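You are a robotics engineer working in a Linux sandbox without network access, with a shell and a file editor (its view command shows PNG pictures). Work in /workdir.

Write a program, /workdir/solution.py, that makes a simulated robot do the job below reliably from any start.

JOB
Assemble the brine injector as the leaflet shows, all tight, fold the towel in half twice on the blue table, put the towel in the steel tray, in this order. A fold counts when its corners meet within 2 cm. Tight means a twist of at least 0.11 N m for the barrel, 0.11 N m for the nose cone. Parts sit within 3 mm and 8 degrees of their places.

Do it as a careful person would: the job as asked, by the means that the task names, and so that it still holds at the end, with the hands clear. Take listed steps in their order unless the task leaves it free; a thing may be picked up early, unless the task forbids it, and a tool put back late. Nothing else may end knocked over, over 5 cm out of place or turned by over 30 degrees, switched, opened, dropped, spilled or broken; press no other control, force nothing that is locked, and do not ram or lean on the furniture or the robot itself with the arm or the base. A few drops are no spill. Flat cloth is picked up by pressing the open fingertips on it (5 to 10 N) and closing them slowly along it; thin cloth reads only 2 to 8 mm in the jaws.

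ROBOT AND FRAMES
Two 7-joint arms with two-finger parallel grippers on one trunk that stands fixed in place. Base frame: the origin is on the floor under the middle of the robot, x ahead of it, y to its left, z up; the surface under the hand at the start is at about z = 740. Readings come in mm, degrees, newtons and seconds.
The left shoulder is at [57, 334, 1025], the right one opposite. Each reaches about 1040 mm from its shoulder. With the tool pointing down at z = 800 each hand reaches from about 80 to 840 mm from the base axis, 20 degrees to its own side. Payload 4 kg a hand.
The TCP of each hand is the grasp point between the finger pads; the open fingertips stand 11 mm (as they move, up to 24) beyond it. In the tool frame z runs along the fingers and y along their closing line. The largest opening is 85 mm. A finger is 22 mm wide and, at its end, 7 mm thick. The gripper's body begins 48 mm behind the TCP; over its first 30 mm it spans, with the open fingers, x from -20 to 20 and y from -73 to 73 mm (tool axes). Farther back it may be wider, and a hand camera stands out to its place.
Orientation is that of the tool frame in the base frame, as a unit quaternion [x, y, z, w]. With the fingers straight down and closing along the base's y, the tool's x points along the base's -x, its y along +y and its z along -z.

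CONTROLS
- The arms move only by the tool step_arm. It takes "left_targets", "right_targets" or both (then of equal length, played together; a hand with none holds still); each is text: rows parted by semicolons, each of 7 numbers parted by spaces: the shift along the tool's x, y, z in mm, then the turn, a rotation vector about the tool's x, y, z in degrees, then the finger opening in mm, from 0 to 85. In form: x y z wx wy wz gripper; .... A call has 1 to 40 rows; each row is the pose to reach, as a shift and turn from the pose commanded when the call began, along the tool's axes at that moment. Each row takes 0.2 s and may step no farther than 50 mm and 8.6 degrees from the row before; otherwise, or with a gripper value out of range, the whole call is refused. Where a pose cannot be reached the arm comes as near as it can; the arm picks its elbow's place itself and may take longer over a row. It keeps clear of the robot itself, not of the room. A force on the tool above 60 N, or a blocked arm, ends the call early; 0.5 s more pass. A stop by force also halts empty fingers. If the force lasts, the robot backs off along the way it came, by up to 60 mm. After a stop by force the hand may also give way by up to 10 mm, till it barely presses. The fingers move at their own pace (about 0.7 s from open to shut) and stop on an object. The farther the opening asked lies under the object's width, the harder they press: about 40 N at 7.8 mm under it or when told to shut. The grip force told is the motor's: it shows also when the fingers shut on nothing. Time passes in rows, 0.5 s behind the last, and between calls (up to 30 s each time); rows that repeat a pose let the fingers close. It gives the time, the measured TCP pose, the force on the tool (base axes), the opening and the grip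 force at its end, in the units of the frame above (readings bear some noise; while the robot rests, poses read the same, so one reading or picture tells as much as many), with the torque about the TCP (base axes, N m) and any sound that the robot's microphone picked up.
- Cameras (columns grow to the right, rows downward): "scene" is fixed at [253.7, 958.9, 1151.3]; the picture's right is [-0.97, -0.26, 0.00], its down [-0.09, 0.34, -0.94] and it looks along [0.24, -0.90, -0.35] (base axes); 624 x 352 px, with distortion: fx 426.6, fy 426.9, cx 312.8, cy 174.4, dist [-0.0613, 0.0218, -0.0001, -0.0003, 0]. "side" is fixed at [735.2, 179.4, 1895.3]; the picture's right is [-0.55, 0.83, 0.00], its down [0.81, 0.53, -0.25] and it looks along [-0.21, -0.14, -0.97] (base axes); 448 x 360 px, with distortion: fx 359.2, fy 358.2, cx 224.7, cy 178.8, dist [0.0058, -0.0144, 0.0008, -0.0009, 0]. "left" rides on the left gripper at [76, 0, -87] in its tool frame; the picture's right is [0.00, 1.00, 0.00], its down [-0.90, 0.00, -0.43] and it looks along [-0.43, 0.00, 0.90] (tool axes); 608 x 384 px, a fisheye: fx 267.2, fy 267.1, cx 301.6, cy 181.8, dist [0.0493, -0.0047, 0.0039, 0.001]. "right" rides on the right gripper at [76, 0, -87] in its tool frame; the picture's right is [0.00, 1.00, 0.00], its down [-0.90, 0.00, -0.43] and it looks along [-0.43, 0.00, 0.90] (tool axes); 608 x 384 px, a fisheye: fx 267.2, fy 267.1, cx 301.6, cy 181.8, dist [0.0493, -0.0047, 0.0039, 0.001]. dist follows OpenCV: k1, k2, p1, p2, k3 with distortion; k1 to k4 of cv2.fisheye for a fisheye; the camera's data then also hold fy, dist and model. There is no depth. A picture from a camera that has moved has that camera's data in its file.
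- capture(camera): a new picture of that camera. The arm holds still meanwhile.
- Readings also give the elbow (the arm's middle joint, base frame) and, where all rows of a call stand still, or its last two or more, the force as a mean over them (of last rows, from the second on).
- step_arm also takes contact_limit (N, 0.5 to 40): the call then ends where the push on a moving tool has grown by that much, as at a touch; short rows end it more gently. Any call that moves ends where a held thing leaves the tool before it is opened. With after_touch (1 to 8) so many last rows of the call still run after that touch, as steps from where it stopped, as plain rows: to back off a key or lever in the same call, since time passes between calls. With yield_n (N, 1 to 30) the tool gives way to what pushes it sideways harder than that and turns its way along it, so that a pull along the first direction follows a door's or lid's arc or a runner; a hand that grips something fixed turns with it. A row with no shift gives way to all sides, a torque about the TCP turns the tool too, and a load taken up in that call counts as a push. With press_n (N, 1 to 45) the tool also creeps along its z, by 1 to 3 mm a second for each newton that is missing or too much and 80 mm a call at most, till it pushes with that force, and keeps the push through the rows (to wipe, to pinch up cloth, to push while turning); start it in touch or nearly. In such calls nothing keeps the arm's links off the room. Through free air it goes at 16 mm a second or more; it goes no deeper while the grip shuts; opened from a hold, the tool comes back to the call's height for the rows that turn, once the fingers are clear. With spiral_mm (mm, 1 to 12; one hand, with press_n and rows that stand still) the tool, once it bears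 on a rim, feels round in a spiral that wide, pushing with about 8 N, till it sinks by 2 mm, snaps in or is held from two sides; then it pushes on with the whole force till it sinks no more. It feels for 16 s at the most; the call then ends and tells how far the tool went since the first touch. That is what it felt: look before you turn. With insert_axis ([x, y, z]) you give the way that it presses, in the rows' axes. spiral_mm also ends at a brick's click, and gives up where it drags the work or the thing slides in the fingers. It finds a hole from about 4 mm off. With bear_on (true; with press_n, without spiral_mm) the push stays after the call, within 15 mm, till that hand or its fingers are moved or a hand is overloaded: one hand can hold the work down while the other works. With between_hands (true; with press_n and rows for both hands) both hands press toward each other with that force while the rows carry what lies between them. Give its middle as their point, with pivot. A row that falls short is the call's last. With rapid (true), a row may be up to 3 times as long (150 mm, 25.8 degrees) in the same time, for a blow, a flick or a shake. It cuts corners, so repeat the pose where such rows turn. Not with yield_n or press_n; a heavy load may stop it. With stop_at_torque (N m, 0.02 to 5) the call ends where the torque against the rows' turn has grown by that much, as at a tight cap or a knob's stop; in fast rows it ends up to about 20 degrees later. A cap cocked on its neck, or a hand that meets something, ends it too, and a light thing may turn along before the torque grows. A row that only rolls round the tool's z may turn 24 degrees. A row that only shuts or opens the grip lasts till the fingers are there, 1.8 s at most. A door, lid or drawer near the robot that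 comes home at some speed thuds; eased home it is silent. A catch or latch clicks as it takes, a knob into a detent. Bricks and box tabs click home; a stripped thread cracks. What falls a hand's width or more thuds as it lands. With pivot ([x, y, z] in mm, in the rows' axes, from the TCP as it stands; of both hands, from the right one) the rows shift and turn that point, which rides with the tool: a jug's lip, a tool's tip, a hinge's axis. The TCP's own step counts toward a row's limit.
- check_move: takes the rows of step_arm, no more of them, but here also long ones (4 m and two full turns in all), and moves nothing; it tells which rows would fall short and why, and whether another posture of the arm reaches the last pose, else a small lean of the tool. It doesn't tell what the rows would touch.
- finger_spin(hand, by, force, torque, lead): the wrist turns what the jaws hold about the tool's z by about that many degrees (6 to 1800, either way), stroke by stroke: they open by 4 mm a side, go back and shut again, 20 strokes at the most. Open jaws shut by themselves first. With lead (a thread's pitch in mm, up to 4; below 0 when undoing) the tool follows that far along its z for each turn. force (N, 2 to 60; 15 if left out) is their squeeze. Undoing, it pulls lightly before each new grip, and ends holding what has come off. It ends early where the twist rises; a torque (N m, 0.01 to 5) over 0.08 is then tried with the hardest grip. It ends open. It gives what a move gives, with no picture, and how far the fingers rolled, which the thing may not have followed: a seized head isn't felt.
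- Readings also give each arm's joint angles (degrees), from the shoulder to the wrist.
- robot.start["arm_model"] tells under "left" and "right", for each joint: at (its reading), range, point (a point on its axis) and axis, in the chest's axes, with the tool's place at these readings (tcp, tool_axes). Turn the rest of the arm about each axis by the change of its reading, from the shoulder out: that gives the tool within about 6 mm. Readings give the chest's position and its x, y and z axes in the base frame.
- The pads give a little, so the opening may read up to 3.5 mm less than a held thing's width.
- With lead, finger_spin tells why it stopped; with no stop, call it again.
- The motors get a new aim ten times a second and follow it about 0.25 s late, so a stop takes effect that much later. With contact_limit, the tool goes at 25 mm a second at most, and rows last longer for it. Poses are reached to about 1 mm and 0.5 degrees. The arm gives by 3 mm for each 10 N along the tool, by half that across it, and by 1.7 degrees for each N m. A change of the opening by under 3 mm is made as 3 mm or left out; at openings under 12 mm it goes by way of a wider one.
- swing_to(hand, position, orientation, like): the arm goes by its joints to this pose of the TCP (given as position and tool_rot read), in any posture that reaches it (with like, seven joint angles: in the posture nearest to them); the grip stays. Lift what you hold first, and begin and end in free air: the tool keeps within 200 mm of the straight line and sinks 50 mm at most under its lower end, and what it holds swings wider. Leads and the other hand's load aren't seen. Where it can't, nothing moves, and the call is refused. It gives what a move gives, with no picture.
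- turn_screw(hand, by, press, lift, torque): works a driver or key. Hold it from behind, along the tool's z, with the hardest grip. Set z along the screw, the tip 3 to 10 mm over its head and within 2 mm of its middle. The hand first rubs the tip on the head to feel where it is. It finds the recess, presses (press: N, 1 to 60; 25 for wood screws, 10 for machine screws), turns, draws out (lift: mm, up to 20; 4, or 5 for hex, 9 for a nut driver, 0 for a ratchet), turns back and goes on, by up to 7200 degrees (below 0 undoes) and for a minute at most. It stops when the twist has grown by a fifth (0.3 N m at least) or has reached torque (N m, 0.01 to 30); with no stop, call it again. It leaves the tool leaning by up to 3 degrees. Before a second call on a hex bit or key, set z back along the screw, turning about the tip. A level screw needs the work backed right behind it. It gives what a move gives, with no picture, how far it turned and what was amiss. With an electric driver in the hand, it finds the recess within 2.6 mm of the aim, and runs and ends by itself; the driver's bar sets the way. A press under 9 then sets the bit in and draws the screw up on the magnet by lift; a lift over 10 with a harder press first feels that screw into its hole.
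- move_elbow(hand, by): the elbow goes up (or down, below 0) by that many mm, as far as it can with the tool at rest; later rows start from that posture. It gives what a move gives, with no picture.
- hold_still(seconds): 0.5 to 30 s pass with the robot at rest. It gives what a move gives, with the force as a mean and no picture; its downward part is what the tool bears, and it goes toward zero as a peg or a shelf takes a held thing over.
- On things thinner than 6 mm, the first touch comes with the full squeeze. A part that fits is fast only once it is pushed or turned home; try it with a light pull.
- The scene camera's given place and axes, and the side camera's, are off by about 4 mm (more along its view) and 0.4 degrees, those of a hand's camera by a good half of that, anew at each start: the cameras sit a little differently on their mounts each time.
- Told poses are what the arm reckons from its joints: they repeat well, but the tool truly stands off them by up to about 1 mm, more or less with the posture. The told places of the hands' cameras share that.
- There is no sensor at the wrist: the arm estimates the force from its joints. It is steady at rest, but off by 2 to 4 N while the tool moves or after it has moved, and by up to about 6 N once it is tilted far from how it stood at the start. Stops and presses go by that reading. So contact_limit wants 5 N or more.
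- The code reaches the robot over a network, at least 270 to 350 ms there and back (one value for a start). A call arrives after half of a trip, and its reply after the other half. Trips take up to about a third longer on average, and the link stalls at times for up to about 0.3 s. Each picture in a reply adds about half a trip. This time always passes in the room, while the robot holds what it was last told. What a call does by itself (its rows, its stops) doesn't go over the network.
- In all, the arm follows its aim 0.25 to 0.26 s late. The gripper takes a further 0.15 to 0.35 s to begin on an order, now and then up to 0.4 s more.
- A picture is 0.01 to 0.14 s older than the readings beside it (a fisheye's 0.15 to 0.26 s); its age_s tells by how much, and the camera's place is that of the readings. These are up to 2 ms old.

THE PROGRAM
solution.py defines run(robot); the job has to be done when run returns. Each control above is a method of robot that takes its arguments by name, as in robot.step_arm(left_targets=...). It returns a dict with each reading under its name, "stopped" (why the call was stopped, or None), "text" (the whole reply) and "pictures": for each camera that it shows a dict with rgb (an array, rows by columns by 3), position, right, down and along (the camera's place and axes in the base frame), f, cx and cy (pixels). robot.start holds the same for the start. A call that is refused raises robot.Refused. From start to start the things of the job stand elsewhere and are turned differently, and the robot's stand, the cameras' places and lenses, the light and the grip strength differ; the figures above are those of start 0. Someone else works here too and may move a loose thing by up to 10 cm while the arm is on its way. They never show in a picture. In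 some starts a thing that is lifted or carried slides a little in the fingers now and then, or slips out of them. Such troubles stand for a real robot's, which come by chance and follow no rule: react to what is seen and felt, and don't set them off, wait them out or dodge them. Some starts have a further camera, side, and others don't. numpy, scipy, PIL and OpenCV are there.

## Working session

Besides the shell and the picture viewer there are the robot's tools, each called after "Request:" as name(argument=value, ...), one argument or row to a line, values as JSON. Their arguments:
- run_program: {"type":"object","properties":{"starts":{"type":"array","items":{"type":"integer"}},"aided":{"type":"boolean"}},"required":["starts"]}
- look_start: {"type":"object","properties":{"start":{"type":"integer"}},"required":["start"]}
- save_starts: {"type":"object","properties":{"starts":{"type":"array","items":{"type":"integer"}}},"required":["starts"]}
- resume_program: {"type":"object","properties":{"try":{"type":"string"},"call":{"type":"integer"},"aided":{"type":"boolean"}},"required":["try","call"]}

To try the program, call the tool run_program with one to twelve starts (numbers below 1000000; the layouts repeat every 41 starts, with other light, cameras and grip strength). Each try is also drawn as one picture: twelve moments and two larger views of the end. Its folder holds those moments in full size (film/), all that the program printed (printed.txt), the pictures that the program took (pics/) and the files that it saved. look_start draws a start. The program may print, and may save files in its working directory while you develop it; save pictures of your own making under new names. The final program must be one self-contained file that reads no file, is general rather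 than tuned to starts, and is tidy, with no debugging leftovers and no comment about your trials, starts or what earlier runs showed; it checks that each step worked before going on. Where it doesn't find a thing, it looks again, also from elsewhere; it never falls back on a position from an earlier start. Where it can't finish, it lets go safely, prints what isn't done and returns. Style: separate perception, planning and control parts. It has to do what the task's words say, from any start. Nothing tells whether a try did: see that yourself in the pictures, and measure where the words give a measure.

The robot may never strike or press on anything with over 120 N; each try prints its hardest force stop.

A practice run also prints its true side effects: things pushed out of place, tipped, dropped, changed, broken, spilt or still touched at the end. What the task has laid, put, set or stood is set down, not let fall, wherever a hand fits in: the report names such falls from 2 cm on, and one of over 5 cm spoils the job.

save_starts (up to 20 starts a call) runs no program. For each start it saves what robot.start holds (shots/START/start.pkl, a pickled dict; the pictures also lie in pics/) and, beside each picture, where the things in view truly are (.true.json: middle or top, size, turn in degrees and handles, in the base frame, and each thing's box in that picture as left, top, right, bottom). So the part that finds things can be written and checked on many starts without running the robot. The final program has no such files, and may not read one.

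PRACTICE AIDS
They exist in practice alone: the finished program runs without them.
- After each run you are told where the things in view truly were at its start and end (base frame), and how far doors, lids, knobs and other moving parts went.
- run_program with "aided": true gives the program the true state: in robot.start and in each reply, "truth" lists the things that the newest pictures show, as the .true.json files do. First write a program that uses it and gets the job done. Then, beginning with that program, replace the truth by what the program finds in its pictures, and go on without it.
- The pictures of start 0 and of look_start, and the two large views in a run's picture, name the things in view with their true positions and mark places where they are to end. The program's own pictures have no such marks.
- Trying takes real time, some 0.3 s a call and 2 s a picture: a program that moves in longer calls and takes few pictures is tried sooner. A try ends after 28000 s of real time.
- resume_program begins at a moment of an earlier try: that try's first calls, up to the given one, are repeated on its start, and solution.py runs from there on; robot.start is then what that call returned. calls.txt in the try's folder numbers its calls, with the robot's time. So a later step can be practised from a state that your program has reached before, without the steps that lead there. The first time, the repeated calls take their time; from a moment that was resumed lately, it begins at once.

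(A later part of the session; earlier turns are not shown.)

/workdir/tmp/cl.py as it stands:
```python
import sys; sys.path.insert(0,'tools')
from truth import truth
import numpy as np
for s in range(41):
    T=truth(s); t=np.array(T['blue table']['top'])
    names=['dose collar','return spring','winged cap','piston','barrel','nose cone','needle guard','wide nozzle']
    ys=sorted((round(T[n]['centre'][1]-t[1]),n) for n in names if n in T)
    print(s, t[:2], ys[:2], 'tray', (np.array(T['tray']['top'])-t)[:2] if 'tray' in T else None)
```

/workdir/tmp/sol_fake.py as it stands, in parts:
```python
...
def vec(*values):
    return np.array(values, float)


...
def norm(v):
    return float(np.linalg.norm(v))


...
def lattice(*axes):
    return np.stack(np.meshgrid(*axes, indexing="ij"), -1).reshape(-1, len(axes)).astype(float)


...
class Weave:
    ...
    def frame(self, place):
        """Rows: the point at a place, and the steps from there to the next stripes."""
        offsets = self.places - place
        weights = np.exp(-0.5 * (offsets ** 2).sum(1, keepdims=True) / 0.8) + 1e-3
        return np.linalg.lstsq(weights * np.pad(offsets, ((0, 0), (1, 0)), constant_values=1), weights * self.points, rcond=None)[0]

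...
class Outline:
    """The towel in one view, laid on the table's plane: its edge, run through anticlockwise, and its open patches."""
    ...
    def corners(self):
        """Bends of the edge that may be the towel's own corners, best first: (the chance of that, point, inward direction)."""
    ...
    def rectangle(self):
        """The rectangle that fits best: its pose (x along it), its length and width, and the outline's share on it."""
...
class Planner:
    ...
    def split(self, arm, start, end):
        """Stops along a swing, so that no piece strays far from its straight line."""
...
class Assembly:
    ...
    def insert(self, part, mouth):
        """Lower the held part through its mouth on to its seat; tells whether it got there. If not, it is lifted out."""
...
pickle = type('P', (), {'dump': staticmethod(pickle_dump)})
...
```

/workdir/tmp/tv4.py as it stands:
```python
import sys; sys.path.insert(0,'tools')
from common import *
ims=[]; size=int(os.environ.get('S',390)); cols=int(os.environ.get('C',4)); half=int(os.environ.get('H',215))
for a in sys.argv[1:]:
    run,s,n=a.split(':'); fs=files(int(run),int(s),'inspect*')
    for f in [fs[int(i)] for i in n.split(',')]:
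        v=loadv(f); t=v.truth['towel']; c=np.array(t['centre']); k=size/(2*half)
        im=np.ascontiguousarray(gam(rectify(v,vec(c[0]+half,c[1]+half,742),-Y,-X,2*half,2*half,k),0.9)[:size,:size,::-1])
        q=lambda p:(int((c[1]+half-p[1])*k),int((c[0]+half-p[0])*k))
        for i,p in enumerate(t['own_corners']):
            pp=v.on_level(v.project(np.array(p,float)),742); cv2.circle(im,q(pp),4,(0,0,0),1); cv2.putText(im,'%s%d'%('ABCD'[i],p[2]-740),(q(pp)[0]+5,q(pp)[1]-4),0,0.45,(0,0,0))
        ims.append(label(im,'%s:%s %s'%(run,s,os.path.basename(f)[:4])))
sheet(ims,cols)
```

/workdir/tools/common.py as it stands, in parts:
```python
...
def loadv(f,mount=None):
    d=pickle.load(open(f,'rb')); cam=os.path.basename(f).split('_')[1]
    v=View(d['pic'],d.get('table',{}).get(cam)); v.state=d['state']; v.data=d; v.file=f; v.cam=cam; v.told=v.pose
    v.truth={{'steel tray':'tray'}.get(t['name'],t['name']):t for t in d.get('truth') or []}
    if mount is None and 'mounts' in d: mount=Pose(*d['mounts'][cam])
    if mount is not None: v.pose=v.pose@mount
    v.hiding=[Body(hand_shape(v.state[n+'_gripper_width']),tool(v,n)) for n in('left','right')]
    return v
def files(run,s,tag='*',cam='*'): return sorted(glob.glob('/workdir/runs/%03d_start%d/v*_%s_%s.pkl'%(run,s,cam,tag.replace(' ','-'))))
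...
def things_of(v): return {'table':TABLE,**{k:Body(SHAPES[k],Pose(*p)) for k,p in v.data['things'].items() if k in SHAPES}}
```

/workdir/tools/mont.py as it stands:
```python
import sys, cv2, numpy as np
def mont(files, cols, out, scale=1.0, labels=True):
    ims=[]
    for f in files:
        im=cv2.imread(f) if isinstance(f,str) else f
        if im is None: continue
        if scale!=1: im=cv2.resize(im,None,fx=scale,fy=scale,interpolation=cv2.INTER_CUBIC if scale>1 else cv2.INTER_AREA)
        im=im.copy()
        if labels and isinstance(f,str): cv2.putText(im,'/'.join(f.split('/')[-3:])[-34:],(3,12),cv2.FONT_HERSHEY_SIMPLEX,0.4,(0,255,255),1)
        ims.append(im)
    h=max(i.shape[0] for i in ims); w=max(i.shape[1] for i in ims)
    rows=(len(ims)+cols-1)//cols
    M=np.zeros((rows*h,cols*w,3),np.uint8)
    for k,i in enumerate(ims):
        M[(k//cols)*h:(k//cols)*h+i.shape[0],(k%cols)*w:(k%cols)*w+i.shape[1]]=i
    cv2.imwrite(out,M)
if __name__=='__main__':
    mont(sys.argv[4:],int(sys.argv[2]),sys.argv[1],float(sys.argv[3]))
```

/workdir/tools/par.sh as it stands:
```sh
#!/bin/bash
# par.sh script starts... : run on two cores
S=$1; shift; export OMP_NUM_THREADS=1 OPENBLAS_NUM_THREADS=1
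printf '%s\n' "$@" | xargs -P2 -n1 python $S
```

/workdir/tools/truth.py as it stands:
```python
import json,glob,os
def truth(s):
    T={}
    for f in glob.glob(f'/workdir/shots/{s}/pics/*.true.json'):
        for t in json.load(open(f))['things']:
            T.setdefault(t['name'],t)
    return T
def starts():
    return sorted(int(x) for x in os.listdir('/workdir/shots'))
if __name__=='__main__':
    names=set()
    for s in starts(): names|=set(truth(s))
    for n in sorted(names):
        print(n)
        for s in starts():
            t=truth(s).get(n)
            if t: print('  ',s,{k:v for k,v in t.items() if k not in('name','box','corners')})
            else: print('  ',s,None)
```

```bash
cd /workdir && rm -f tmp/a.png; S=320 C=5 H=250 python tmp/tv4.py 14:5:0,1,2,3,4 14:5:5,6,7,8,9 14:19:0,1,2,3,4 14:12:0,1,2 14:4:0,1 14:7:0,1 14:8:0,1 14:11:0; python - <<'EOF'
import sys; sys.path.insert(0,'tools')
from common import *
for s in (2,16,4):
    last=None
    for f in files(14,s,'*'):
        T=loadv(f).truth
        if 'leaflet' in T:
            c=(T['leaflet']['centre'],T['leaflet']['yaw'])
            if c!=last: print(s,os.path.basename(f),c)
            last=c
EOF
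```

```text
2 v001_left_.pkl ([785.0, -38.0, 873.0], -105.0)
2 v008_right_inspect0.pkl ([800.0, -36.0, 873.0], -101.0)
16 v001_left_.pkl ([734.0, 82.0, 873.0], -94.0)
16 v005_right_inspect0.pkl ([745.0, 79.0, 873.0], -95.0)
16 v024_right_inspect0.pkl ([758.0, 82.0, 873.0], -92.0)
4 v001_left_.pkl ([735.0, 50.0, 873.0], -101.0)
4 v009_right_inspect0.pkl ([749.0, 53.0, 873.0], -98.0)
```

View /workdir/tmp/a.png

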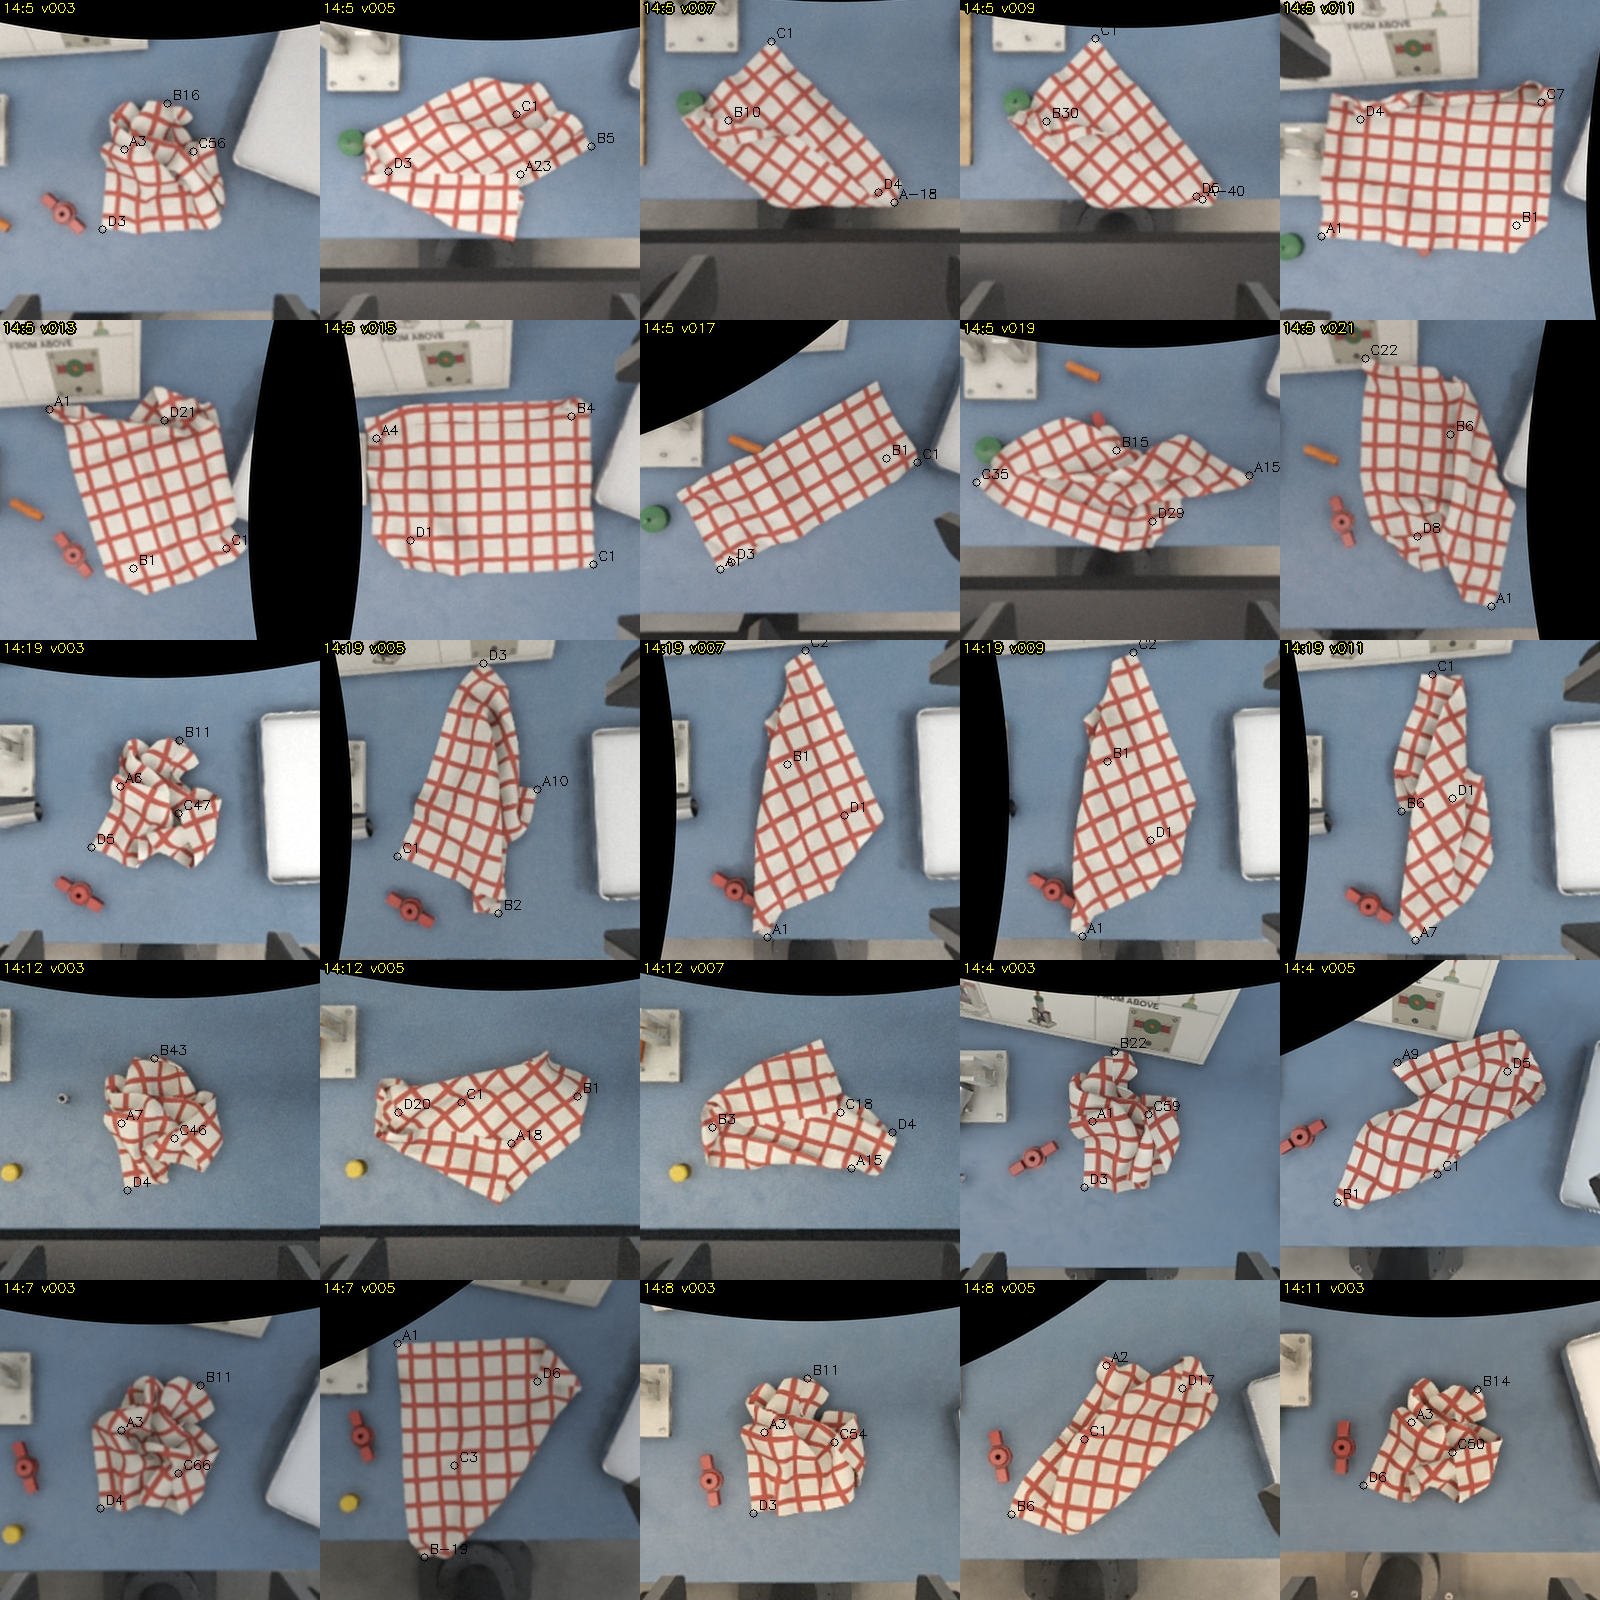

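```bash
cd /workdir
cat tools/common.py | head -70; cat tmp/op.py
```

```text
import sys,glob,pickle,json,os,time
sys.path.insert(0,'/workdir/src'); sys.path.insert(0,'/workdir/tools')
for _f in sorted(glob.glob('/workdir/src/*.py')): exec(compile(open(_f).read(),_f,'exec'))
from mont import mont
from truth import truth,starts
np.set_printoptions(precision=2,suppress=True,linewidth=170)
I=Pose(np.zeros(3))
def tool(v,n): return Pose(v.state[n+'_position'],Rotation.from_quat(v.state[n+'_tool_rot']).as_matrix())
def loadv(f,mount=None):
    d=pickle.load(open(f,'rb')); cam=os.path.basename(f).split('_')[1]
    v=View(d['pic'],d.get('table',{}).get(cam)); v.state=d['state']; v.data=d; v.file=f; v.cam=cam; v.told=v.pose
    v.truth={{'steel tray':'tray'}.get(t['name'],t['name']):t for t in d.get('truth') or []}
    if mount is None and 'mounts' in d: mount=Pose(*d['mounts'][cam])
    if mount is not None: v.pose=v.pose@mount
    v.hiding=[Body(hand_shape(v.state[n+'_gripper_width']),tool(v,n)) for n in('left','right')]
    return v
def files(run,s,tag='*',cam='*'): return sorted(glob.glob('/workdir/runs/%03d_start%d/v*_%s_%s.pkl'%(run,s,cam,tag.replace(' ','-'))))
def runstarts(run): return sorted(int(d.split('start')[1]) for d in glob.glob('/workdir/runs/%03d_start*'%run))
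def start_views(s,run=None):
    st=pickle.load(open(f'/workdir/shots/{s}/start.pkl' if run is None else '/workdir/runs/%03d_start%d/start.pkl'%(run,s),'rb'))
    class Rb: start=st
    rig=Rig(Rb)
    return rig,[rig.view(a,st['pictures'][a.name]) for a in rig.arms]
def rectify(v,origin,ax,ay,w,h,s):
    gx,gy=np.meshgrid(np.arange(int(w*s))/s,np.arange(int(h*s))/s)
    P=origin+gx[...,None]*ax+gy[...,None]*ay
    uv=v.project(P).astype(np.float32)
    return cv2.remap(v.rgb,uv[...,0],uv[...,1],cv2.INTER_LANCZOS4)
def save(f,rgb): cv2.imwrite(f,np.ascontiguousarray(rgb[:,:,::-1]))
def grid(im,s,x0,y0,step=20):
    im=np.ascontiguousarray(im)
    for x in range(int(np.ceil(x0/step))*step,int(x0+im.shape[1]/s),step):
        cv2.line(im,(int((x-x0)*s),0),(int((x-x0)*s),im.shape[0]),(0,255,0),1); cv2.putText(im,str(x),(int((x-x0)*s)+2,10),0,0.4,(255,255,0))
    for y in range(int(np.ceil(y0/step))*step,int(y0+im.shape[0]/s),step):
        cv2.line(im,(0,int((y-y0)*s)),(im.shape[1],int((y-y0)*s)),(0,255,0),1); cv2.putText(im,str(y),(2,int((y-y0)*s)-2),0,0.4,(255,255,0))
    return im
def gam(im,g=0.6): return (255*(im/255.)**g).astype(np.uint8)
def label(im,t,y=12):
    im=np.ascontiguousarray(im); cv2.putText(im,str(t),(2,y),0,0.45,(0,0,0),3); cv2.putText(im,str(t),(2,y),0,0.45,(0,255,255),1); return im
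def crop(v,p,half,size,g=0.75):
    """BGR crop round a 3D point, half = mm"""
    c=v.project(p); h=half*v.focal[0]/norm(p-v.pose.p)
    gx,gy=np.meshgrid(*[np.linspace(-h,h,size)]*2)
    return np.ascontiguousarray(gam(cv2.remap(v.rgb,np.float32(gx+c[0]),np.float32(gy+c[1]),cv2.INTER_CUBIC),g)[:,:,::-1])
def draw(v,bodies,p,half,size,g=0.75):
    im=crop(v,p,half,size,g); c=v.project(p); h=half*v.focal[0]/norm(p-v.pose.p)
    for b in bodies:
        pts,_,_=outline(b.shape,b.pose,v.pose.p,(),half/25)
        for q in (v.project(pts)-c+h)*(size-1)/(2*h):
            x,y=q.round().astype(int)
            if 0<=x<size and 0<=y<size: im[y:y+2,x:x+2]=(0,255,0)
    return im
def overlay(s,scale=4,pad=14,size=None):
    pts=s.project(s.body.pose@s.local)
    if len(pts)==0: return np.zeros((50,50,3),np.uint8)
    lo=np.maximum(pts.min(0)-pad,0).astype(int); hi=(pts.max(0)+pad).astype(int)
    crop=gam(s.view.rgb,0.75)[lo[1]:hi[1],lo[0]:hi[0],::-1]
    if size: scale=size/max(crop.shape[:2])
    im=cv2.resize(crop,None,fx=scale,fy=scale,interpolation=cv2.INTER_CUBIC)
    for p,e,t in zip(pts,s.edges,s.trust):
        q=((p-lo+0.5)*scale-0.5).round().astype(int); cv2.circle(im,tuple(map(int,q)),1,(0,0,255),-1)
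        if t>0.3: q=((e-lo+0.5)*scale-0.5).round().astype(int); cv2.circle(im,tuple(map(int,q)),1,(0,255,0),-1)
    return im
def tune(build,d,free,reach=(4,3,2,1.5,1.5),verbose=True):
    """build(d) -> list of lists of sightings. Coordinate search on dims."""
    d=np.array(d,float)
    def cost(dd,r):
        num=den=0
        for S in build(dd):
            fit(S,(r,r))
import sys; sys.path.insert(0,'tools')
from common import *
run,s=map(int,sys.argv[1].split(':'))
rig,_=start_views(s,run); floor=None
for f in files(run,s,'inspect0')[:int(os.environ.get('N',6))]:
    v=loadv(f)
    if 'towel' not in v.truth: continue
    t=v.truth['towel']; rig.things.update(things_of(v))
    rig.things['injector']=Body(Shape(Lathe((22,70),(22,240))),rig.things['stand'].pose)
    for a in rig.arms: a.read(v.state)
    floor=floor or Floor(rig.things); o=Outline(v,rig.things,vec(*t['centre'][:2],740)); rig.things['towel']=o.body(45)
    t0=time.time(); groups=first_folds(floor,o,X),stretchings(floor,o),shakings_out(floor,o,[]); t1=time.time()
    opt,c=plan_handling(rig.planner,sum(groups,[]),42); C=np.array(t['own_corners'])
    def mn(g): return '%.0f'%min([x.cost for x in g],default=99)
    print(s,os.path.basename(f)[:4],'a%.2f'%(o.area/101500),'fold',mn(groups[0]),'hem',mn(groups[1]),'pair',mn([x for x in groups[2] if x.hang.slack]),'one',mn([x for x in groups[2] if not x.hang.slack]),'->',
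      opt and ('%.0f'%opt.cost,'fold' if opt.folded else 'pair' if opt.hang.slack else 'hem%d'%opt.hang.span if opt.hang.span else 'one','way %.0f lean %d'%(bearing(opt.way),opt.leans[0]),['%s%d'%('ABCD'[np.linalg.norm((C-n.point)[:,:2],axis=1).argmin()],np.linalg.norm((C-n.point)[:,:2],axis=1).min()) for n in opt.nips],[round(k.cost) for k in c]),'cpu %.1f %.1f'%(t1-t0,time.time()-t1),flush=True)
```

```bash
cd /workdir && cat > tmp/oc.py <<'EOF'
# cache outlines of all inspect views
import sys; sys.path.insert(0,'tools')
from common import *
for a in sys.argv[1:]:
    run,s=map(int,a.split(':')); out=[]
    for f in files(run,s,'inspect*'):
        v=loadv(f)
        if 'towel' not in v.truth or 'things' not in v.data: continue
        t=v.truth['towel']; th=things_of(v)
        o=Outline(v,th,vec(*t['centre'][:2],740))
        if not o.area: continue
        w=o.weaves[0] if o.weaves else None
        d=dict(name='%d:%d:%s'%(run,s,os.path.basename(f)[1:4]),folds=int(f[-5]),points=o.points,free=o.free,normals=o.normals,area=o.area,corners=o.corners(),true=np.array(t['own_corners'],float),open=t['lies_open'],rect=[np.asarray(x) if i else (x.p,x.R) for i,x in enumerate(o.rectangle())])
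        if w is not None:
            d.update(last=w.last,cells=len(w.cells),hems=w.hems,tips=np.array([w.frame(p)[0] for p in lattice((-.5,w.last[0]+.5),(-.5,w.last[1]+.5))]))
        out.append(d)
    pickle.dump(out,open('tmp/oc_%d_%d.pkl'%(run,s),'wb'))
EOF
time tools/par.sh tmp/oc.py 14:2 14:4 14:5 14:7 14:8 14:11 14:12 14:16 14:19 14:22 13:2 13:4 13:5 13:7 13:8 13:12 13:16 13:19 2>&1 | tail -5
cat > tmp/oa.py <<'EOF'
import glob,pickle,numpy as np
from scipy.spatial.distance import cdist
np.set_printoptions(precision=0,suppress=True,linewidth=170)
D=[d for f in sorted(glob.glob('tmp/oc_*.pkl')) for d in pickle.load(open(f,'rb'))]
print(len(D))
for d in D:
    if d['folds']==0 and 'last' in d and d['area']>0.84*101500:
        f=cdist(d['tips'][:,:2],d['points'][:,:2]).min(1); e=cdist(d['tips'][:,:2],d['true'][:,:2]).min(1)
        print(d['name'],'a%.2f'%(d['area']/101500),d['last'],d['cells'],'fault',f,'true',e,'z',d['true'][:,2]-740)
EOF
python tmp/oa.py
```

```text
202
13:16:027 a0.89 [8. 6.] 42 fault [ 3. 18.  6.  3.] true [ 2. 64. 10. 27.] z [17.  7.  1.  1.]
13:2:013 a0.91 [8. 5.] 40 fault [4. 5. 5. 9.] true [ 6. 16.  4. 25.] z [ 4. 29. 20.  1.]
13:2:037 a0.87 [7. 7.] 42 fault [24.  5.  2.  4.] true [51. 11. 47. 22.] z [12. 15. 12. 18.]
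13:4:007 a0.95 [7. 7.] 44 fault [2. 2. 4. 6.] true [ 6.  4. 15. 19.] z [10.  9.  6.  2.]
13:4:009 a0.87 [7. 6.] 37 fault [ 1.  2.  5. 11.] true [ 5.  8. 19. 31.] z [16. 18.  1.  1.]
13:4:011 a0.94 [8. 6.] 42 fault [2. 4. 3. 6.] true [ 2. 20.  3. 20.] z [10.  2.  9. 12.]
13:4:013 a0.95 [8. 6.] 44 fault [1. 0. 0. 8.] true [ 4. 12.  3. 20.] z [17.  8.  1.  1.]
13:4:015 a0.95 [8. 5.] 40 fault [1. 3. 2. 3.] true [ 5. 17.  2. 14.] z [10.  1.  5.  6.]
13:4:017 a0.95 [8. 6.] 42 fault [0. 0. 1. 4.] true [ 5.  7.  3. 19.] z [16.  7.  1.  1.]
13:4:019 a0.96 [8. 6.] 41 fault [3. 6. 0. 6.] true [ 3. 19.  6. 20.] z [11.  1.  5. 10.]
13:4:021 a0.95 [8. 6.] 42 fault [1. 5. 2. 8.] true [ 6.  5.  4. 24.] z [16.  8.  1.  1.]
13:4:023 a0.96 [8. 6.] 41 fault [2. 3. 1. 7.] true [ 1. 20.  3. 21.] z [11.  1.  3.  6.]
13:4:025 a0.95 [8. 6.] 42 fault [2. 8. 1. 3.] true [ 5. 22.  4. 14.] z [17.  7.  1.  1.]
13:4:027 a0.96 [8. 5.] 40 fault [2. 4. 3. 3.] true [ 3. 17.  3. 13.] z [9. 1. 3. 5.]
13:4:029 a0.95 [8. 6.] 44 fault [1. 7. 1. 8.] true [ 4.  5.  1. 22.] z [16.  6.  1.  1.]
13:7:009 a0.89 [8. 5.] 39 fault [12.  7.  7.  4.] true [10. 45.  6. 18.] z [ 4. 12.  1.  6.]
13:7:011 a0.89 [8. 6.] 42 fault [12.  3.  2.  6.] true [12. 40.  4. 24.] z [ 1. 11.  3. 12.]
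13:7:013 a0.88 [8. 6.] 36 fault [10. 38.  1.  6.] true [  9. 106.   3.  16.] z [11.  2. 26.  6.]
13:7:017 a0.85 [7. 6.] 36 fault [1. 9. 5. 6.] true [ 2. 14. 15. 66.] z [ 6. 12.  8.  1.]
13:8:007 a0.95 [8. 5.] 40 fault [2. 2. 4. 1.] true [ 7. 13.  7. 15.] z [ 2. 13.  1.  1.]
14:11:007 a1.00 [8. 7.] 55 fault [2. 9. 1. 6.] true [ 4. 16.  6. 10.] z [ 8. 15.  1.  4.]
14:12:011 a0.93 [8. 7.] 43 fault [28.  1. 24.  5.] true [44.  5. 59. 40.] z [12.  1.  4.  9.]
14:16:011 a1.00 [8. 7.] 56 fault [0. 1. 2. 2.] true [5. 2. 7. 3.] z [9. 1. 8. 5.]
14:16:013 a0.99 [8. 7.] 56 fault [1. 1. 3. 1.] true [5. 2. 5. 3.] z [7. 1. 8. 4.]
14:16:015 a0.89 [6. 7.] 35 fault [8. 0. 1. 3.] true [53. 76.  5.  2.] z [7. 1. 7. 4.]
14:16:017 a0.92 [8. 7.] 44 fault [24.  1. 55.  3.] true [ 6.  1. 59. 12.] z [ 8.  1. -9.  1.]
14:22:007 a0.84 [7. 7.] 38 fault [ 0.  1.  8. 18.] true [ 5.  1. 27. 71.] z [1. 2. 3. 1.]
14:4:009 a0.90 [7. 7.] 49 fault [ 1.  2.  1. 10.] true [ 1.  2. 31. 42.] z [1. 1. 1. 1.]
14:5:015 a0.86 [8. 5.] 39 fault [34.  6.  3.  2.] true [71. 13.  2. 31.] z [4. 4. 1. 1.]
14:7:007 a0.93 [8. 5.] 40 fault [3. 1. 4. 3.] true [ 6. 12.  6. 14.] z [ 3.  8. 14.  5.]
14:7:016 a0.96 [8. 5.] 40 fault [5. 3. 4. 5.] true [ 6. 14.  1. 13.] z [ 3.  9. 15.  4.]
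14:8:009 a0.93 [7. 7.] 45 fault [4. 1. 7. 5.] true [ 1.  4. 52. 45.] z [10.  9. 12.  1.]
real	0m20.691s
user	0m34.139s
sys	0m5.019s
```

```bash
cd /workdir && cat > tmp/ob.py <<'EOF'
import glob,pickle,numpy as np
from scipy.spatial.distance import cdist
from scipy import ndimage,optimize
np.set_printoptions(precision=2,suppress=True,linewidth=170)
D=[d for f in sorted(glob.glob('tmp/oc_*.pkl')) for d in pickle.load(open(f,'rb'))]
rows=[]
for d in D:
    if d['folds'] or d['area']>0.84*101500 or (d.get('cells',0)>19 and d['rect'][3]>0.9): continue
    P=d['points'][:,:2]; c=P.mean(0); r=np.linalg.norm(P-c,axis=1); n=len(P)
    rs=ndimage.gaussian_filter1d(r,3,mode='wrap'); peaks=np.flatnonzero(rs==ndimage.maximum_filter1d(rs,61,mode='wrap'))
    cand=[(t,np.argmin(np.linalg.norm(P-p[:2],axis=1))) for t,p,_ in d['corners']]
    cand+=[(0,i) for i in peaks if all(np.linalg.norm(P[i]-P[j])>25 for _,j in cand)]
    far=cdist(P,P).max(1)
    for t,i in cand:
        chord=np.linalg.norm(P[(i+30)%n]-P[(i-30)%n])/90
        e=np.linalg.norm(d['true'][:,:2]-P[i],axis=1).min()
        rows.append((t,r[i]/r.max(),chord,far[i]/far.max(),far.max(),d['area']/101500,e))
R=np.array(rows); print(len(R),(R[:,-1]<45).mean())
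def table(a,ab,b,bb):
    for lo,hi in zip(ab,ab[1:]):
        print('%.2f-%.2f'%(lo,hi),'  '.join('%3d:%.2f/%.2f'%(m.sum(),(R[m,-1]<25).mean() if m.any() else 0,(R[m,-1]<45).mean() if m.any() else 0) for m in [(R[:,a]>=lo)&(R[:,a]<hi)&(R[:,b]>=l)&(R[:,b]<h) for l,h in zip(bb,bb[1:])]))
print('trust x rel radius');table(0,[0,.01,.15,.3,.6,.8,1.01],1,[0,.6,.75,.9,1.01])
print('trust x far');table(0,[0,.01,.15,.3,.6,.8,1.01],3,[0,.75,.85,.95,1.01])
print('trust x chord');table(0,[0,.01,.15,.3,.6,.8,1.01],2,[0,.55,.7,.8,1.01])
def fit(F,y):
    F=np.c_[np.ones(len(F)),F]
    f=lambda w:np.logaddexp(0,-(2*y-1)*(F@w)).mean()
    r=optimize.minimize(f,np.zeros(F.shape[1])); return r.x,round(r.fun,3)
for cols in ([0],[0,1],[0,3],[0,1,2],[0,2,3],[0,1,2,3]):
    print(cols,fit(R[:,cols],R[:,-1]<45),fit(R[:,cols],R[:,-1]<25))
EOF
python tmp/ob.py
```

```text
673 0.4725111441307578
trust x rel radius
0.00-0.01   6:0.17/0.33    0:0.00/0.00    9:0.00/0.00   15:0.40/0.67
0.01-0.15   7:0.43/0.43   26:0.12/0.27   59:0.12/0.32   47:0.09/0.23
0.15-0.30  23:0.30/0.39   45:0.18/0.42  131:0.09/0.30  157:0.26/0.46
0.30-0.60   3:0.33/0.33    3:1.00/1.00   11:0.18/0.45   12:0.33/0.67
0.60-0.80   2:1.00/1.00    5:0.40/0.40    5:0.80/0.80   22:0.77/0.95
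0.80-1.01   2:1.00/1.00   12:0.92/0.92   21:0.90/0.90   50:0.94/0.98
trust x far
0.00-0.01   6:0.17/0.33    4:0.00/0.00    2:0.00/0.00   18:0.33/0.56
0.01-0.15   6:0.33/0.33   24:0.17/0.33   50:0.08/0.28   59:0.12/0.27
0.15-0.30  22:0.45/0.59   33:0.06/0.24  121:0.10/0.34  180:0.24/0.43
0.30-0.60   5:0.60/0.60    4:0.25/0.50    7:0.43/0.86   13:0.23/0.46
0.60-0.80   2:0.50/0.50    7:0.71/0.71    3:0.67/0.67   22:0.77/0.95
0.80-1.01   4:1.00/1.00   10:1.00/1.00   21:0.90/0.90   50:0.92/0.96
trust x chord
0.00-0.01   0:0.00/0.00    1:0.00/1.00    6:0.33/0.50   23:0.22/0.35
0.01-0.15   4:0.00/0.50    4:0.50/0.50   28:0.14/0.25  103:0.11/0.28
0.15-0.30  18:0.17/0.28   38:0.47/0.63   95:0.22/0.45  205:0.13/0.33
0.30-0.60   0:0.00/0.00    2:0.00/0.50    8:0.25/0.62   19:0.42/0.58
0.60-0.80   1:1.00/1.00    6:0.50/0.83   20:0.75/0.85    7:0.86/0.86
0.80-1.01   0:0.00/0.00    6:1.00/1.00   74:0.92/0.95    5:1.00/1.00
[0] (array([-1.27,  4.46]), np.float64(0.583)) (array([-2.4 ,  5.15]), np.float64(0.451))
[0, 1] (array([-1.93,  4.43,  0.78]), np.float64(0.582)) (array([-2.43,  5.15,  0.04]), np.float64(0.451))
[0, 3] (array([-2.01,  4.46,  0.81]), np.float64(0.582)) (array([-2.03,  5.16, -0.41]), np.float64(0.45))
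[0, 1, 2] (array([-0.49,  4.3 ,  0.52, -1.48]), np.float64(0.579)) (array([-0.22,  5.  , -0.37, -2.31]), np.float64(0.446))
[0, 2, 3] (array([-0.36,  4.32, -1.54,  0.39]), np.float64(0.58)) (array([ 0.51,  4.99, -2.41, -1.04]), np.float64(0.446))
[0, 1, 2, 3] (array([ 0.37,  4.26,  1.87, -1.53, -2.14]), np.float64(0.579)) (array([ 1.32,  4.92,  2.12, -2.39, -3.89]), np.float64(0.445))
```

```bash
cd /workdir && sed -i "s/T=truth(s); t=np.array(T\['blue table'\]\['top'\])/T=truth(s)\n    if 'blue table' not in T: print(s, list(T)); continue\n    t=np.array(T['blue table']['top'])/; s/range(41)/range(21,41)/" tmp/cl.py && python tmp/cl.py; cat tools/truth.py; cat src/i_control.py
```

```text
21 ['plunger', 'dose collar', 'return spring', 'winged cap', 'piston', 'barrel', 'nose cone', 'needle', 'needle guard', 'wide nozzle', 'towel', 'tray', 'drying board']
22 [730. -75.] [(227, 'nose cone'), (287, 'barrel')] tray [ -54. -375.]
23 [680. -25.] [(172, 'winged cap'), (267, 'needle guard')] tray [ -70. -285.]
24 [630.  25.] [(113, 'nose cone'), (163, 'winged cap')] tray [-109. -338.]
25 [630.  25.] [(137, 'winged cap'), (245, 'piston')] tray [-154. -329.]
26 [730.  25.] [(126, 'winged cap'), (240, 'barrel')] tray [ -40. -369.]
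27 [680. -75.] [(79, 'piston'), (133, 'return spring')] tray [-116. -321.]
28 [730.  75.] [(142, 'piston'), (189, 'needle guard')] tray [-148. -396.]
29 [780. -75.] [(84, 'winged cap'), (249, 'barrel')] tray [ -54. -286.]
30 [630. -25.] [(129, 'winged cap'), (322, 'nose cone')] tray [-148. -395.]
31 [680. -25.] [(162, 'winged cap'), (196, 'return spring')] tray [-134. -362.]
32 [730. -75.] [(242, 'winged cap'), (294, 'dose collar')] tray [-157. -301.]
33 [630. -75.] [(108, 'nose cone'), (142, 'winged cap')] tray [-143. -296.]
34 [580. -75.] [(99, 'winged cap'), (153, 'return spring')] tray [ -42. -311.]
35 [680. -25.] [(143, 'piston'), (304, 'return spring')] tray [-190. -327.]
36 [680.  75.] [(104, 'winged cap'), (167, 'needle guard')] tray [-133. -355.]
37 [630.  25.] [(161, 'winged cap'), (185, 'wide nozzle')] tray [ -81. -384.]
38 [680. -75.] [(186, 'nose cone'), (220, 'winged cap')] tray [-158. -398.]
39 [630. -25.] [(159, 'winged cap'), (253, 'wide nozzle')] tray [ -63. -362.]
40 [730. -75.] [(248, 'barrel'), (287, 'return spring')] tray [-138. -307.]
import json,glob,os
def truth(s):
    T={}
    for f in glob.glob(f'/workdir/shots/{s}/pics/*.true.json'):
        for t in json.load(open(f))['things']:
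            T.setdefault(t['name'],t)
    return T
def starts():
    return sorted(int(x) for x in os.listdir('/workdir/shots'))
if __name__=='__main__':
    names=set()
    for s in starts(): names|=set(truth(s))
    for n in sorted(names):
        print(n)
        for s in starts():
            t=truth(s).get(n)
            if t: print('  ',s,{k:v for k,v in t.items() if k not in('name','box','corners')})
            else: print('  ',s,None)


# ---------------------------------------------------------------------------
# Control: moves and pictures
# ---------------------------------------------------------------------------

class Trouble(Exception):
    """A step did not go as planned; it may be tried again."""


class Blocked(Trouble):
    """A move was not begun, for want of a way."""


class Bump(Trouble):
    """An arm met something on its way."""


class Slip(Trouble):
    """What a hand held has left it."""


class Failure(Exception):
    """The job can't go on."""


class Rig:
    """The robot, with its two arms and what is known of the things round it."""

    def __init__(self, robot):
        self.robot, self.reply = robot, robot.start
        self.left, self.right = self.arms = Arm(robot.start, "left"), Arm(robot.start, "right")
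        self.things = {"table": TABLE}
        self.planner = Planner(self.arms, self.things)
        self.table_colours, self.clicks = {}, 0
        self.chance = np.random.default_rng(0)

    def call(self, control, goals=(), **arguments):
        """Use one of the robot's controls. Returns why it was stopped, or None."""
        try:
            self.reply = getattr(self.robot, control)(**arguments)
        except self.robot.Refused as refusal:
            raise Blocked(f"{control} was refused: {refusal}") from None
        self.clicks += bool(re.search("heard:.*(click|snap)", self.reply["text"]))
        for arm in self.arms:
            arm.read(self.reply)
            aim = goals[arm].towards(arm.pose, 0.4) if arm in goals else arm.aim
            arm.aim = arm.pose if self.reply["stopped"] or max(aim.gap(arm.pose)) > 1.2 else aim
        for arm in self.arms:
            if arm.load and (arm.width < 2 or "left the tool" in str(self.reply["stopped"])):
                arm.load = None
                raise Slip(f"the {arm.name} hand lost what it held")
        return self.reply["stopped"]

    def view(self, arm, picture):
        view = View(picture, self.table_colours.get(arm.name))
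        self.table_colours.setdefault(arm.name, view.table_colour)
        view.pose = view.pose @ arm.mount
        view.hiding = [Body(hand_shape(a.width), a.pose) for a in self.arms]
        return view

    def look(self, arm):
        return self.view(arm, self.robot.capture(camera=arm.name)["pictures"][arm.name])

    @contextlib.contextmanager
    def avoiding(self, body):
        """Keep the arms out of a room whose contents are not known yet."""
        self.things["unknown"] = body
        try:
            yield
        finally:
            del self.things["unknown"]

    @staticmethod
    def rows(arm, track):
        steps = [(arm.aim.inverse() @ pose, opening) for pose, opening in track]
        return "; ".join(" ".join(f"{value:.2f}" for value in (*step.p, *rotvec(step.R), opening)) for step, opening in steps)

    def play(self, tracks, **options):
        """Run rows of (pose, opening), given for each arm that moves. Returns why they were stopped, or None."""
        for first in range(0, len(next(iter(tracks.values()))), 40):
            targets, goals = {}, {}
            for arm, track in tracks.items():
                targets[arm.name + "_targets"] = self.rows(arm, track[first:first + 40])
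                goals[arm], arm.opening = track[first:first + 40][-1]
            stopped = self.call("step_arm", goals, **targets, **options)
            if stopped:
                return stopped
        return None

    def in_reach(self, tracks):
        targets = {arm.name + "_targets": self.rows(arm, track[::-math.ceil(len(track) / 40)][::-1]) for arm, track in tracks.items()}
        try:
            text = self.robot.check_move(**targets)["text"]
        except self.robot.Refused:
            return False
        return "every row is in reach" in text and "fall short" not in text

    def glide(self, ways, openings):
        """Run each arm through its rows of (pose, joints), if they are in reach; tells whether it was done."""
        tracks = {arm: [(pose, openings.get(arm, arm.opening) if i > len(way) - 4 else arm.opening)
                        for i, (pose, _) in enumerate(way + way[-1:])] for arm, way in ways.items()}
        if not self.in_reach(tracks):
            return False
        stopped = self.play(tracks)
        if stopped:
            raise Bump(f"an arm was stopped on its way: {stopped}")
        return all(max(arm.pose.gap(way[-1][0])) < 5 for arm, way in ways.items())

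    def follow(self, paths, step=35.0, rest=1, **options):
        """Move each arm on straight lines through the poses of its path, all in the same time."""
        paths = {arm: [arm.aim, *path] for arm, path in paths.items()}
        counts = paces(paths.values(), step, 7.5)
        return self.play({arm: [(pose, arm.opening) for pose in through(path, counts) + path[-1:] * rest]
                          for arm, path in paths.items()}, **options)

    def line(self, arm, *path, **options):
        return self.follow({arm: path}, **options)

    def feel(self, arm, goal, step=1.5, limit=6.0):
        """Move slowly towards the goal; tells whether something was touched on the way."""
        return bool(self.line(arm, goal, step=step, rest=0, contact_limit=limit)) or norm(goal.p - arm.pose.p) > 2.5

    def creep(self, arm, goal, slow=8.0):
        """The same over a longer way, only the last of it slowly."""
        return self.feel(arm, goal.shifted(slow * unit(arm.pose.p - goal.p)), 5, 8) or self.feel(arm, goal)

    def set_opening(self, arm, opening, pace=85.0):
        count = max(1, math.ceil(abs(opening - arm.width) / pace))
        self.play({arm: [(arm.aim, value) for value in np.linspace(min(arm.width, 85), opening, count + 1)[1:]]})

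    def travel(self, arm, goal, opening):
        """Go through free air to a (pose, joints), round whatever is known to stand in the way; tells whether it was done."""
        for detour in (0, 0, 1, 2.5):
            stops, before = self.planner.route(arm, *goal, detour), arm.pose
            if stops is None:
                return False
            rows = self.planner.rows_for(arm, stops)
            if rows and self.glide({arm: rows}, {arm: opening}):
                return True
            if arm.pose is before and self.swing(arm, stops):
                if abs(opening - arm.opening) > 2:
                    self.set_opening(arm, opening)
                return True
        return False

    def swing(self, arm, stops):
        """Go by the joints through these stops; tells whether the robot took them all."""
        for pose, joints in stops:
            try:
                if max(arm.pose.gap(pose)) > 0.3 and self.call(
                        "swing_to", {arm: pose}, hand=arm.name, position=pose.p.tolist(), like=joints.tolist(),
                        orientation=Rotation.from_matrix(pose.R).as_quat().tolist()):
                    raise Bump(f"the {arm.name} arm was stopped on its way: {self.reply['stopped']}")
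            except Blocked:
                return False
        return True

    def travel_both(self, goals, openings):
        """Take both arms to their (pose, joints), at once or in an order that leaves each a way; tells whether it was done."""
        rows = self.planner.rows_for_both(goals)
        if rows and self.glide(rows, openings):
            return True

        def leeway(arm):
            return apart(arm.bulk(*zip(goals[arm]), 85), self.other(arm).claimed()[None])[0]

        for first, second in itertools.permutations(sorted(self.arms, key=leeway, reverse=True)):
            with first.imagined(*goals[first]):
                possible = self.planner.route(second, *goals[second])
            if possible and all(self.travel(arm, goals[arm], openings.get(arm, arm.opening)) for arm in (first, second)):
                return True
        return False

    def other(self, arm):
        return self.right if arm is self.left else self.left

    def choices(self, arm, poses, costs=0.0):
        """The cheapest few of these poses as (pose, joints), wherever the other arm is now."""
        return Planner([arm], self.things).choices(arm, poses, costs)

    def lead(self, arm, goals, opening, places, ahead=(), stay=False):
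        """Take an arm to the first of these (pose, joints) that it gets to, and the other to one of its places.

        The places, poses with their costs, keep clear of the stops ahead too. With stay it moves only if it has to."""
        other = self.other(arm)
        for goal in goals:
            with arm.imagined(*goal, ahead):
                free = stay and apart(arm.claimed()[None], other.claimed()[None])[0] > 25
            if free and self.travel(arm, goal, opening):
                return
            with arm.imagined(*goal, ahead):
                spots = self.planner.choices(other, *places, 25)
            if any(self.travel_both({arm: goal, other: spot}, {arm: opening}) for spot in spots):
                return
        raise Blocked(f"the {arm.name} arm has no way to where it is needed")

    def aside(self, arm, spot):
        """Places for an idle arm, out of the way to a spot and out of its picture."""
        side, yaw = arm.kinematics.outward, bearing(-arm.pose.R[:, 0] + arm.pose.R[:, 2])
        places = lattice((-90, -170, -260), (350, 420, 500), (1060, 1110), range(-90, 91, 30))
        x, y = np.clip(spot[0], 420, 560), side * np.clip(side * spot[1], -330, 200)
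        poses = [Pose(vec(x + dx, y + side * dy, z), down(yaw + dyaw)) for dx, dy, z, dyaw in places]
        return poses, np.abs(places - places[3]).sum(1) / 150

    def let_go(self):
        """Lower whatever is still held till it bears on something, open the fingers and raise them."""
        for arm in self.arms:
            with contextlib.suppress(Trouble):
                if arm.opening == 0 and arm.width > 0.9:
                    self.feel(arm, arm.pose.shifted((TABLE_Z + 25 - arm.pose.p[2]) * Z), 4)
                    arm.load = None
                    self.set_opening(arm, min(arm.width + 12, 85), 4)
                if arm.pose.p[2] < TABLE_Z + 280:
                    drawn_back = arm.pose @ Pose(-45 * Z)
                    self.line(arm, drawn_back, drawn_back.shifted(60 * Z), step=5, contact_limit=10)
```

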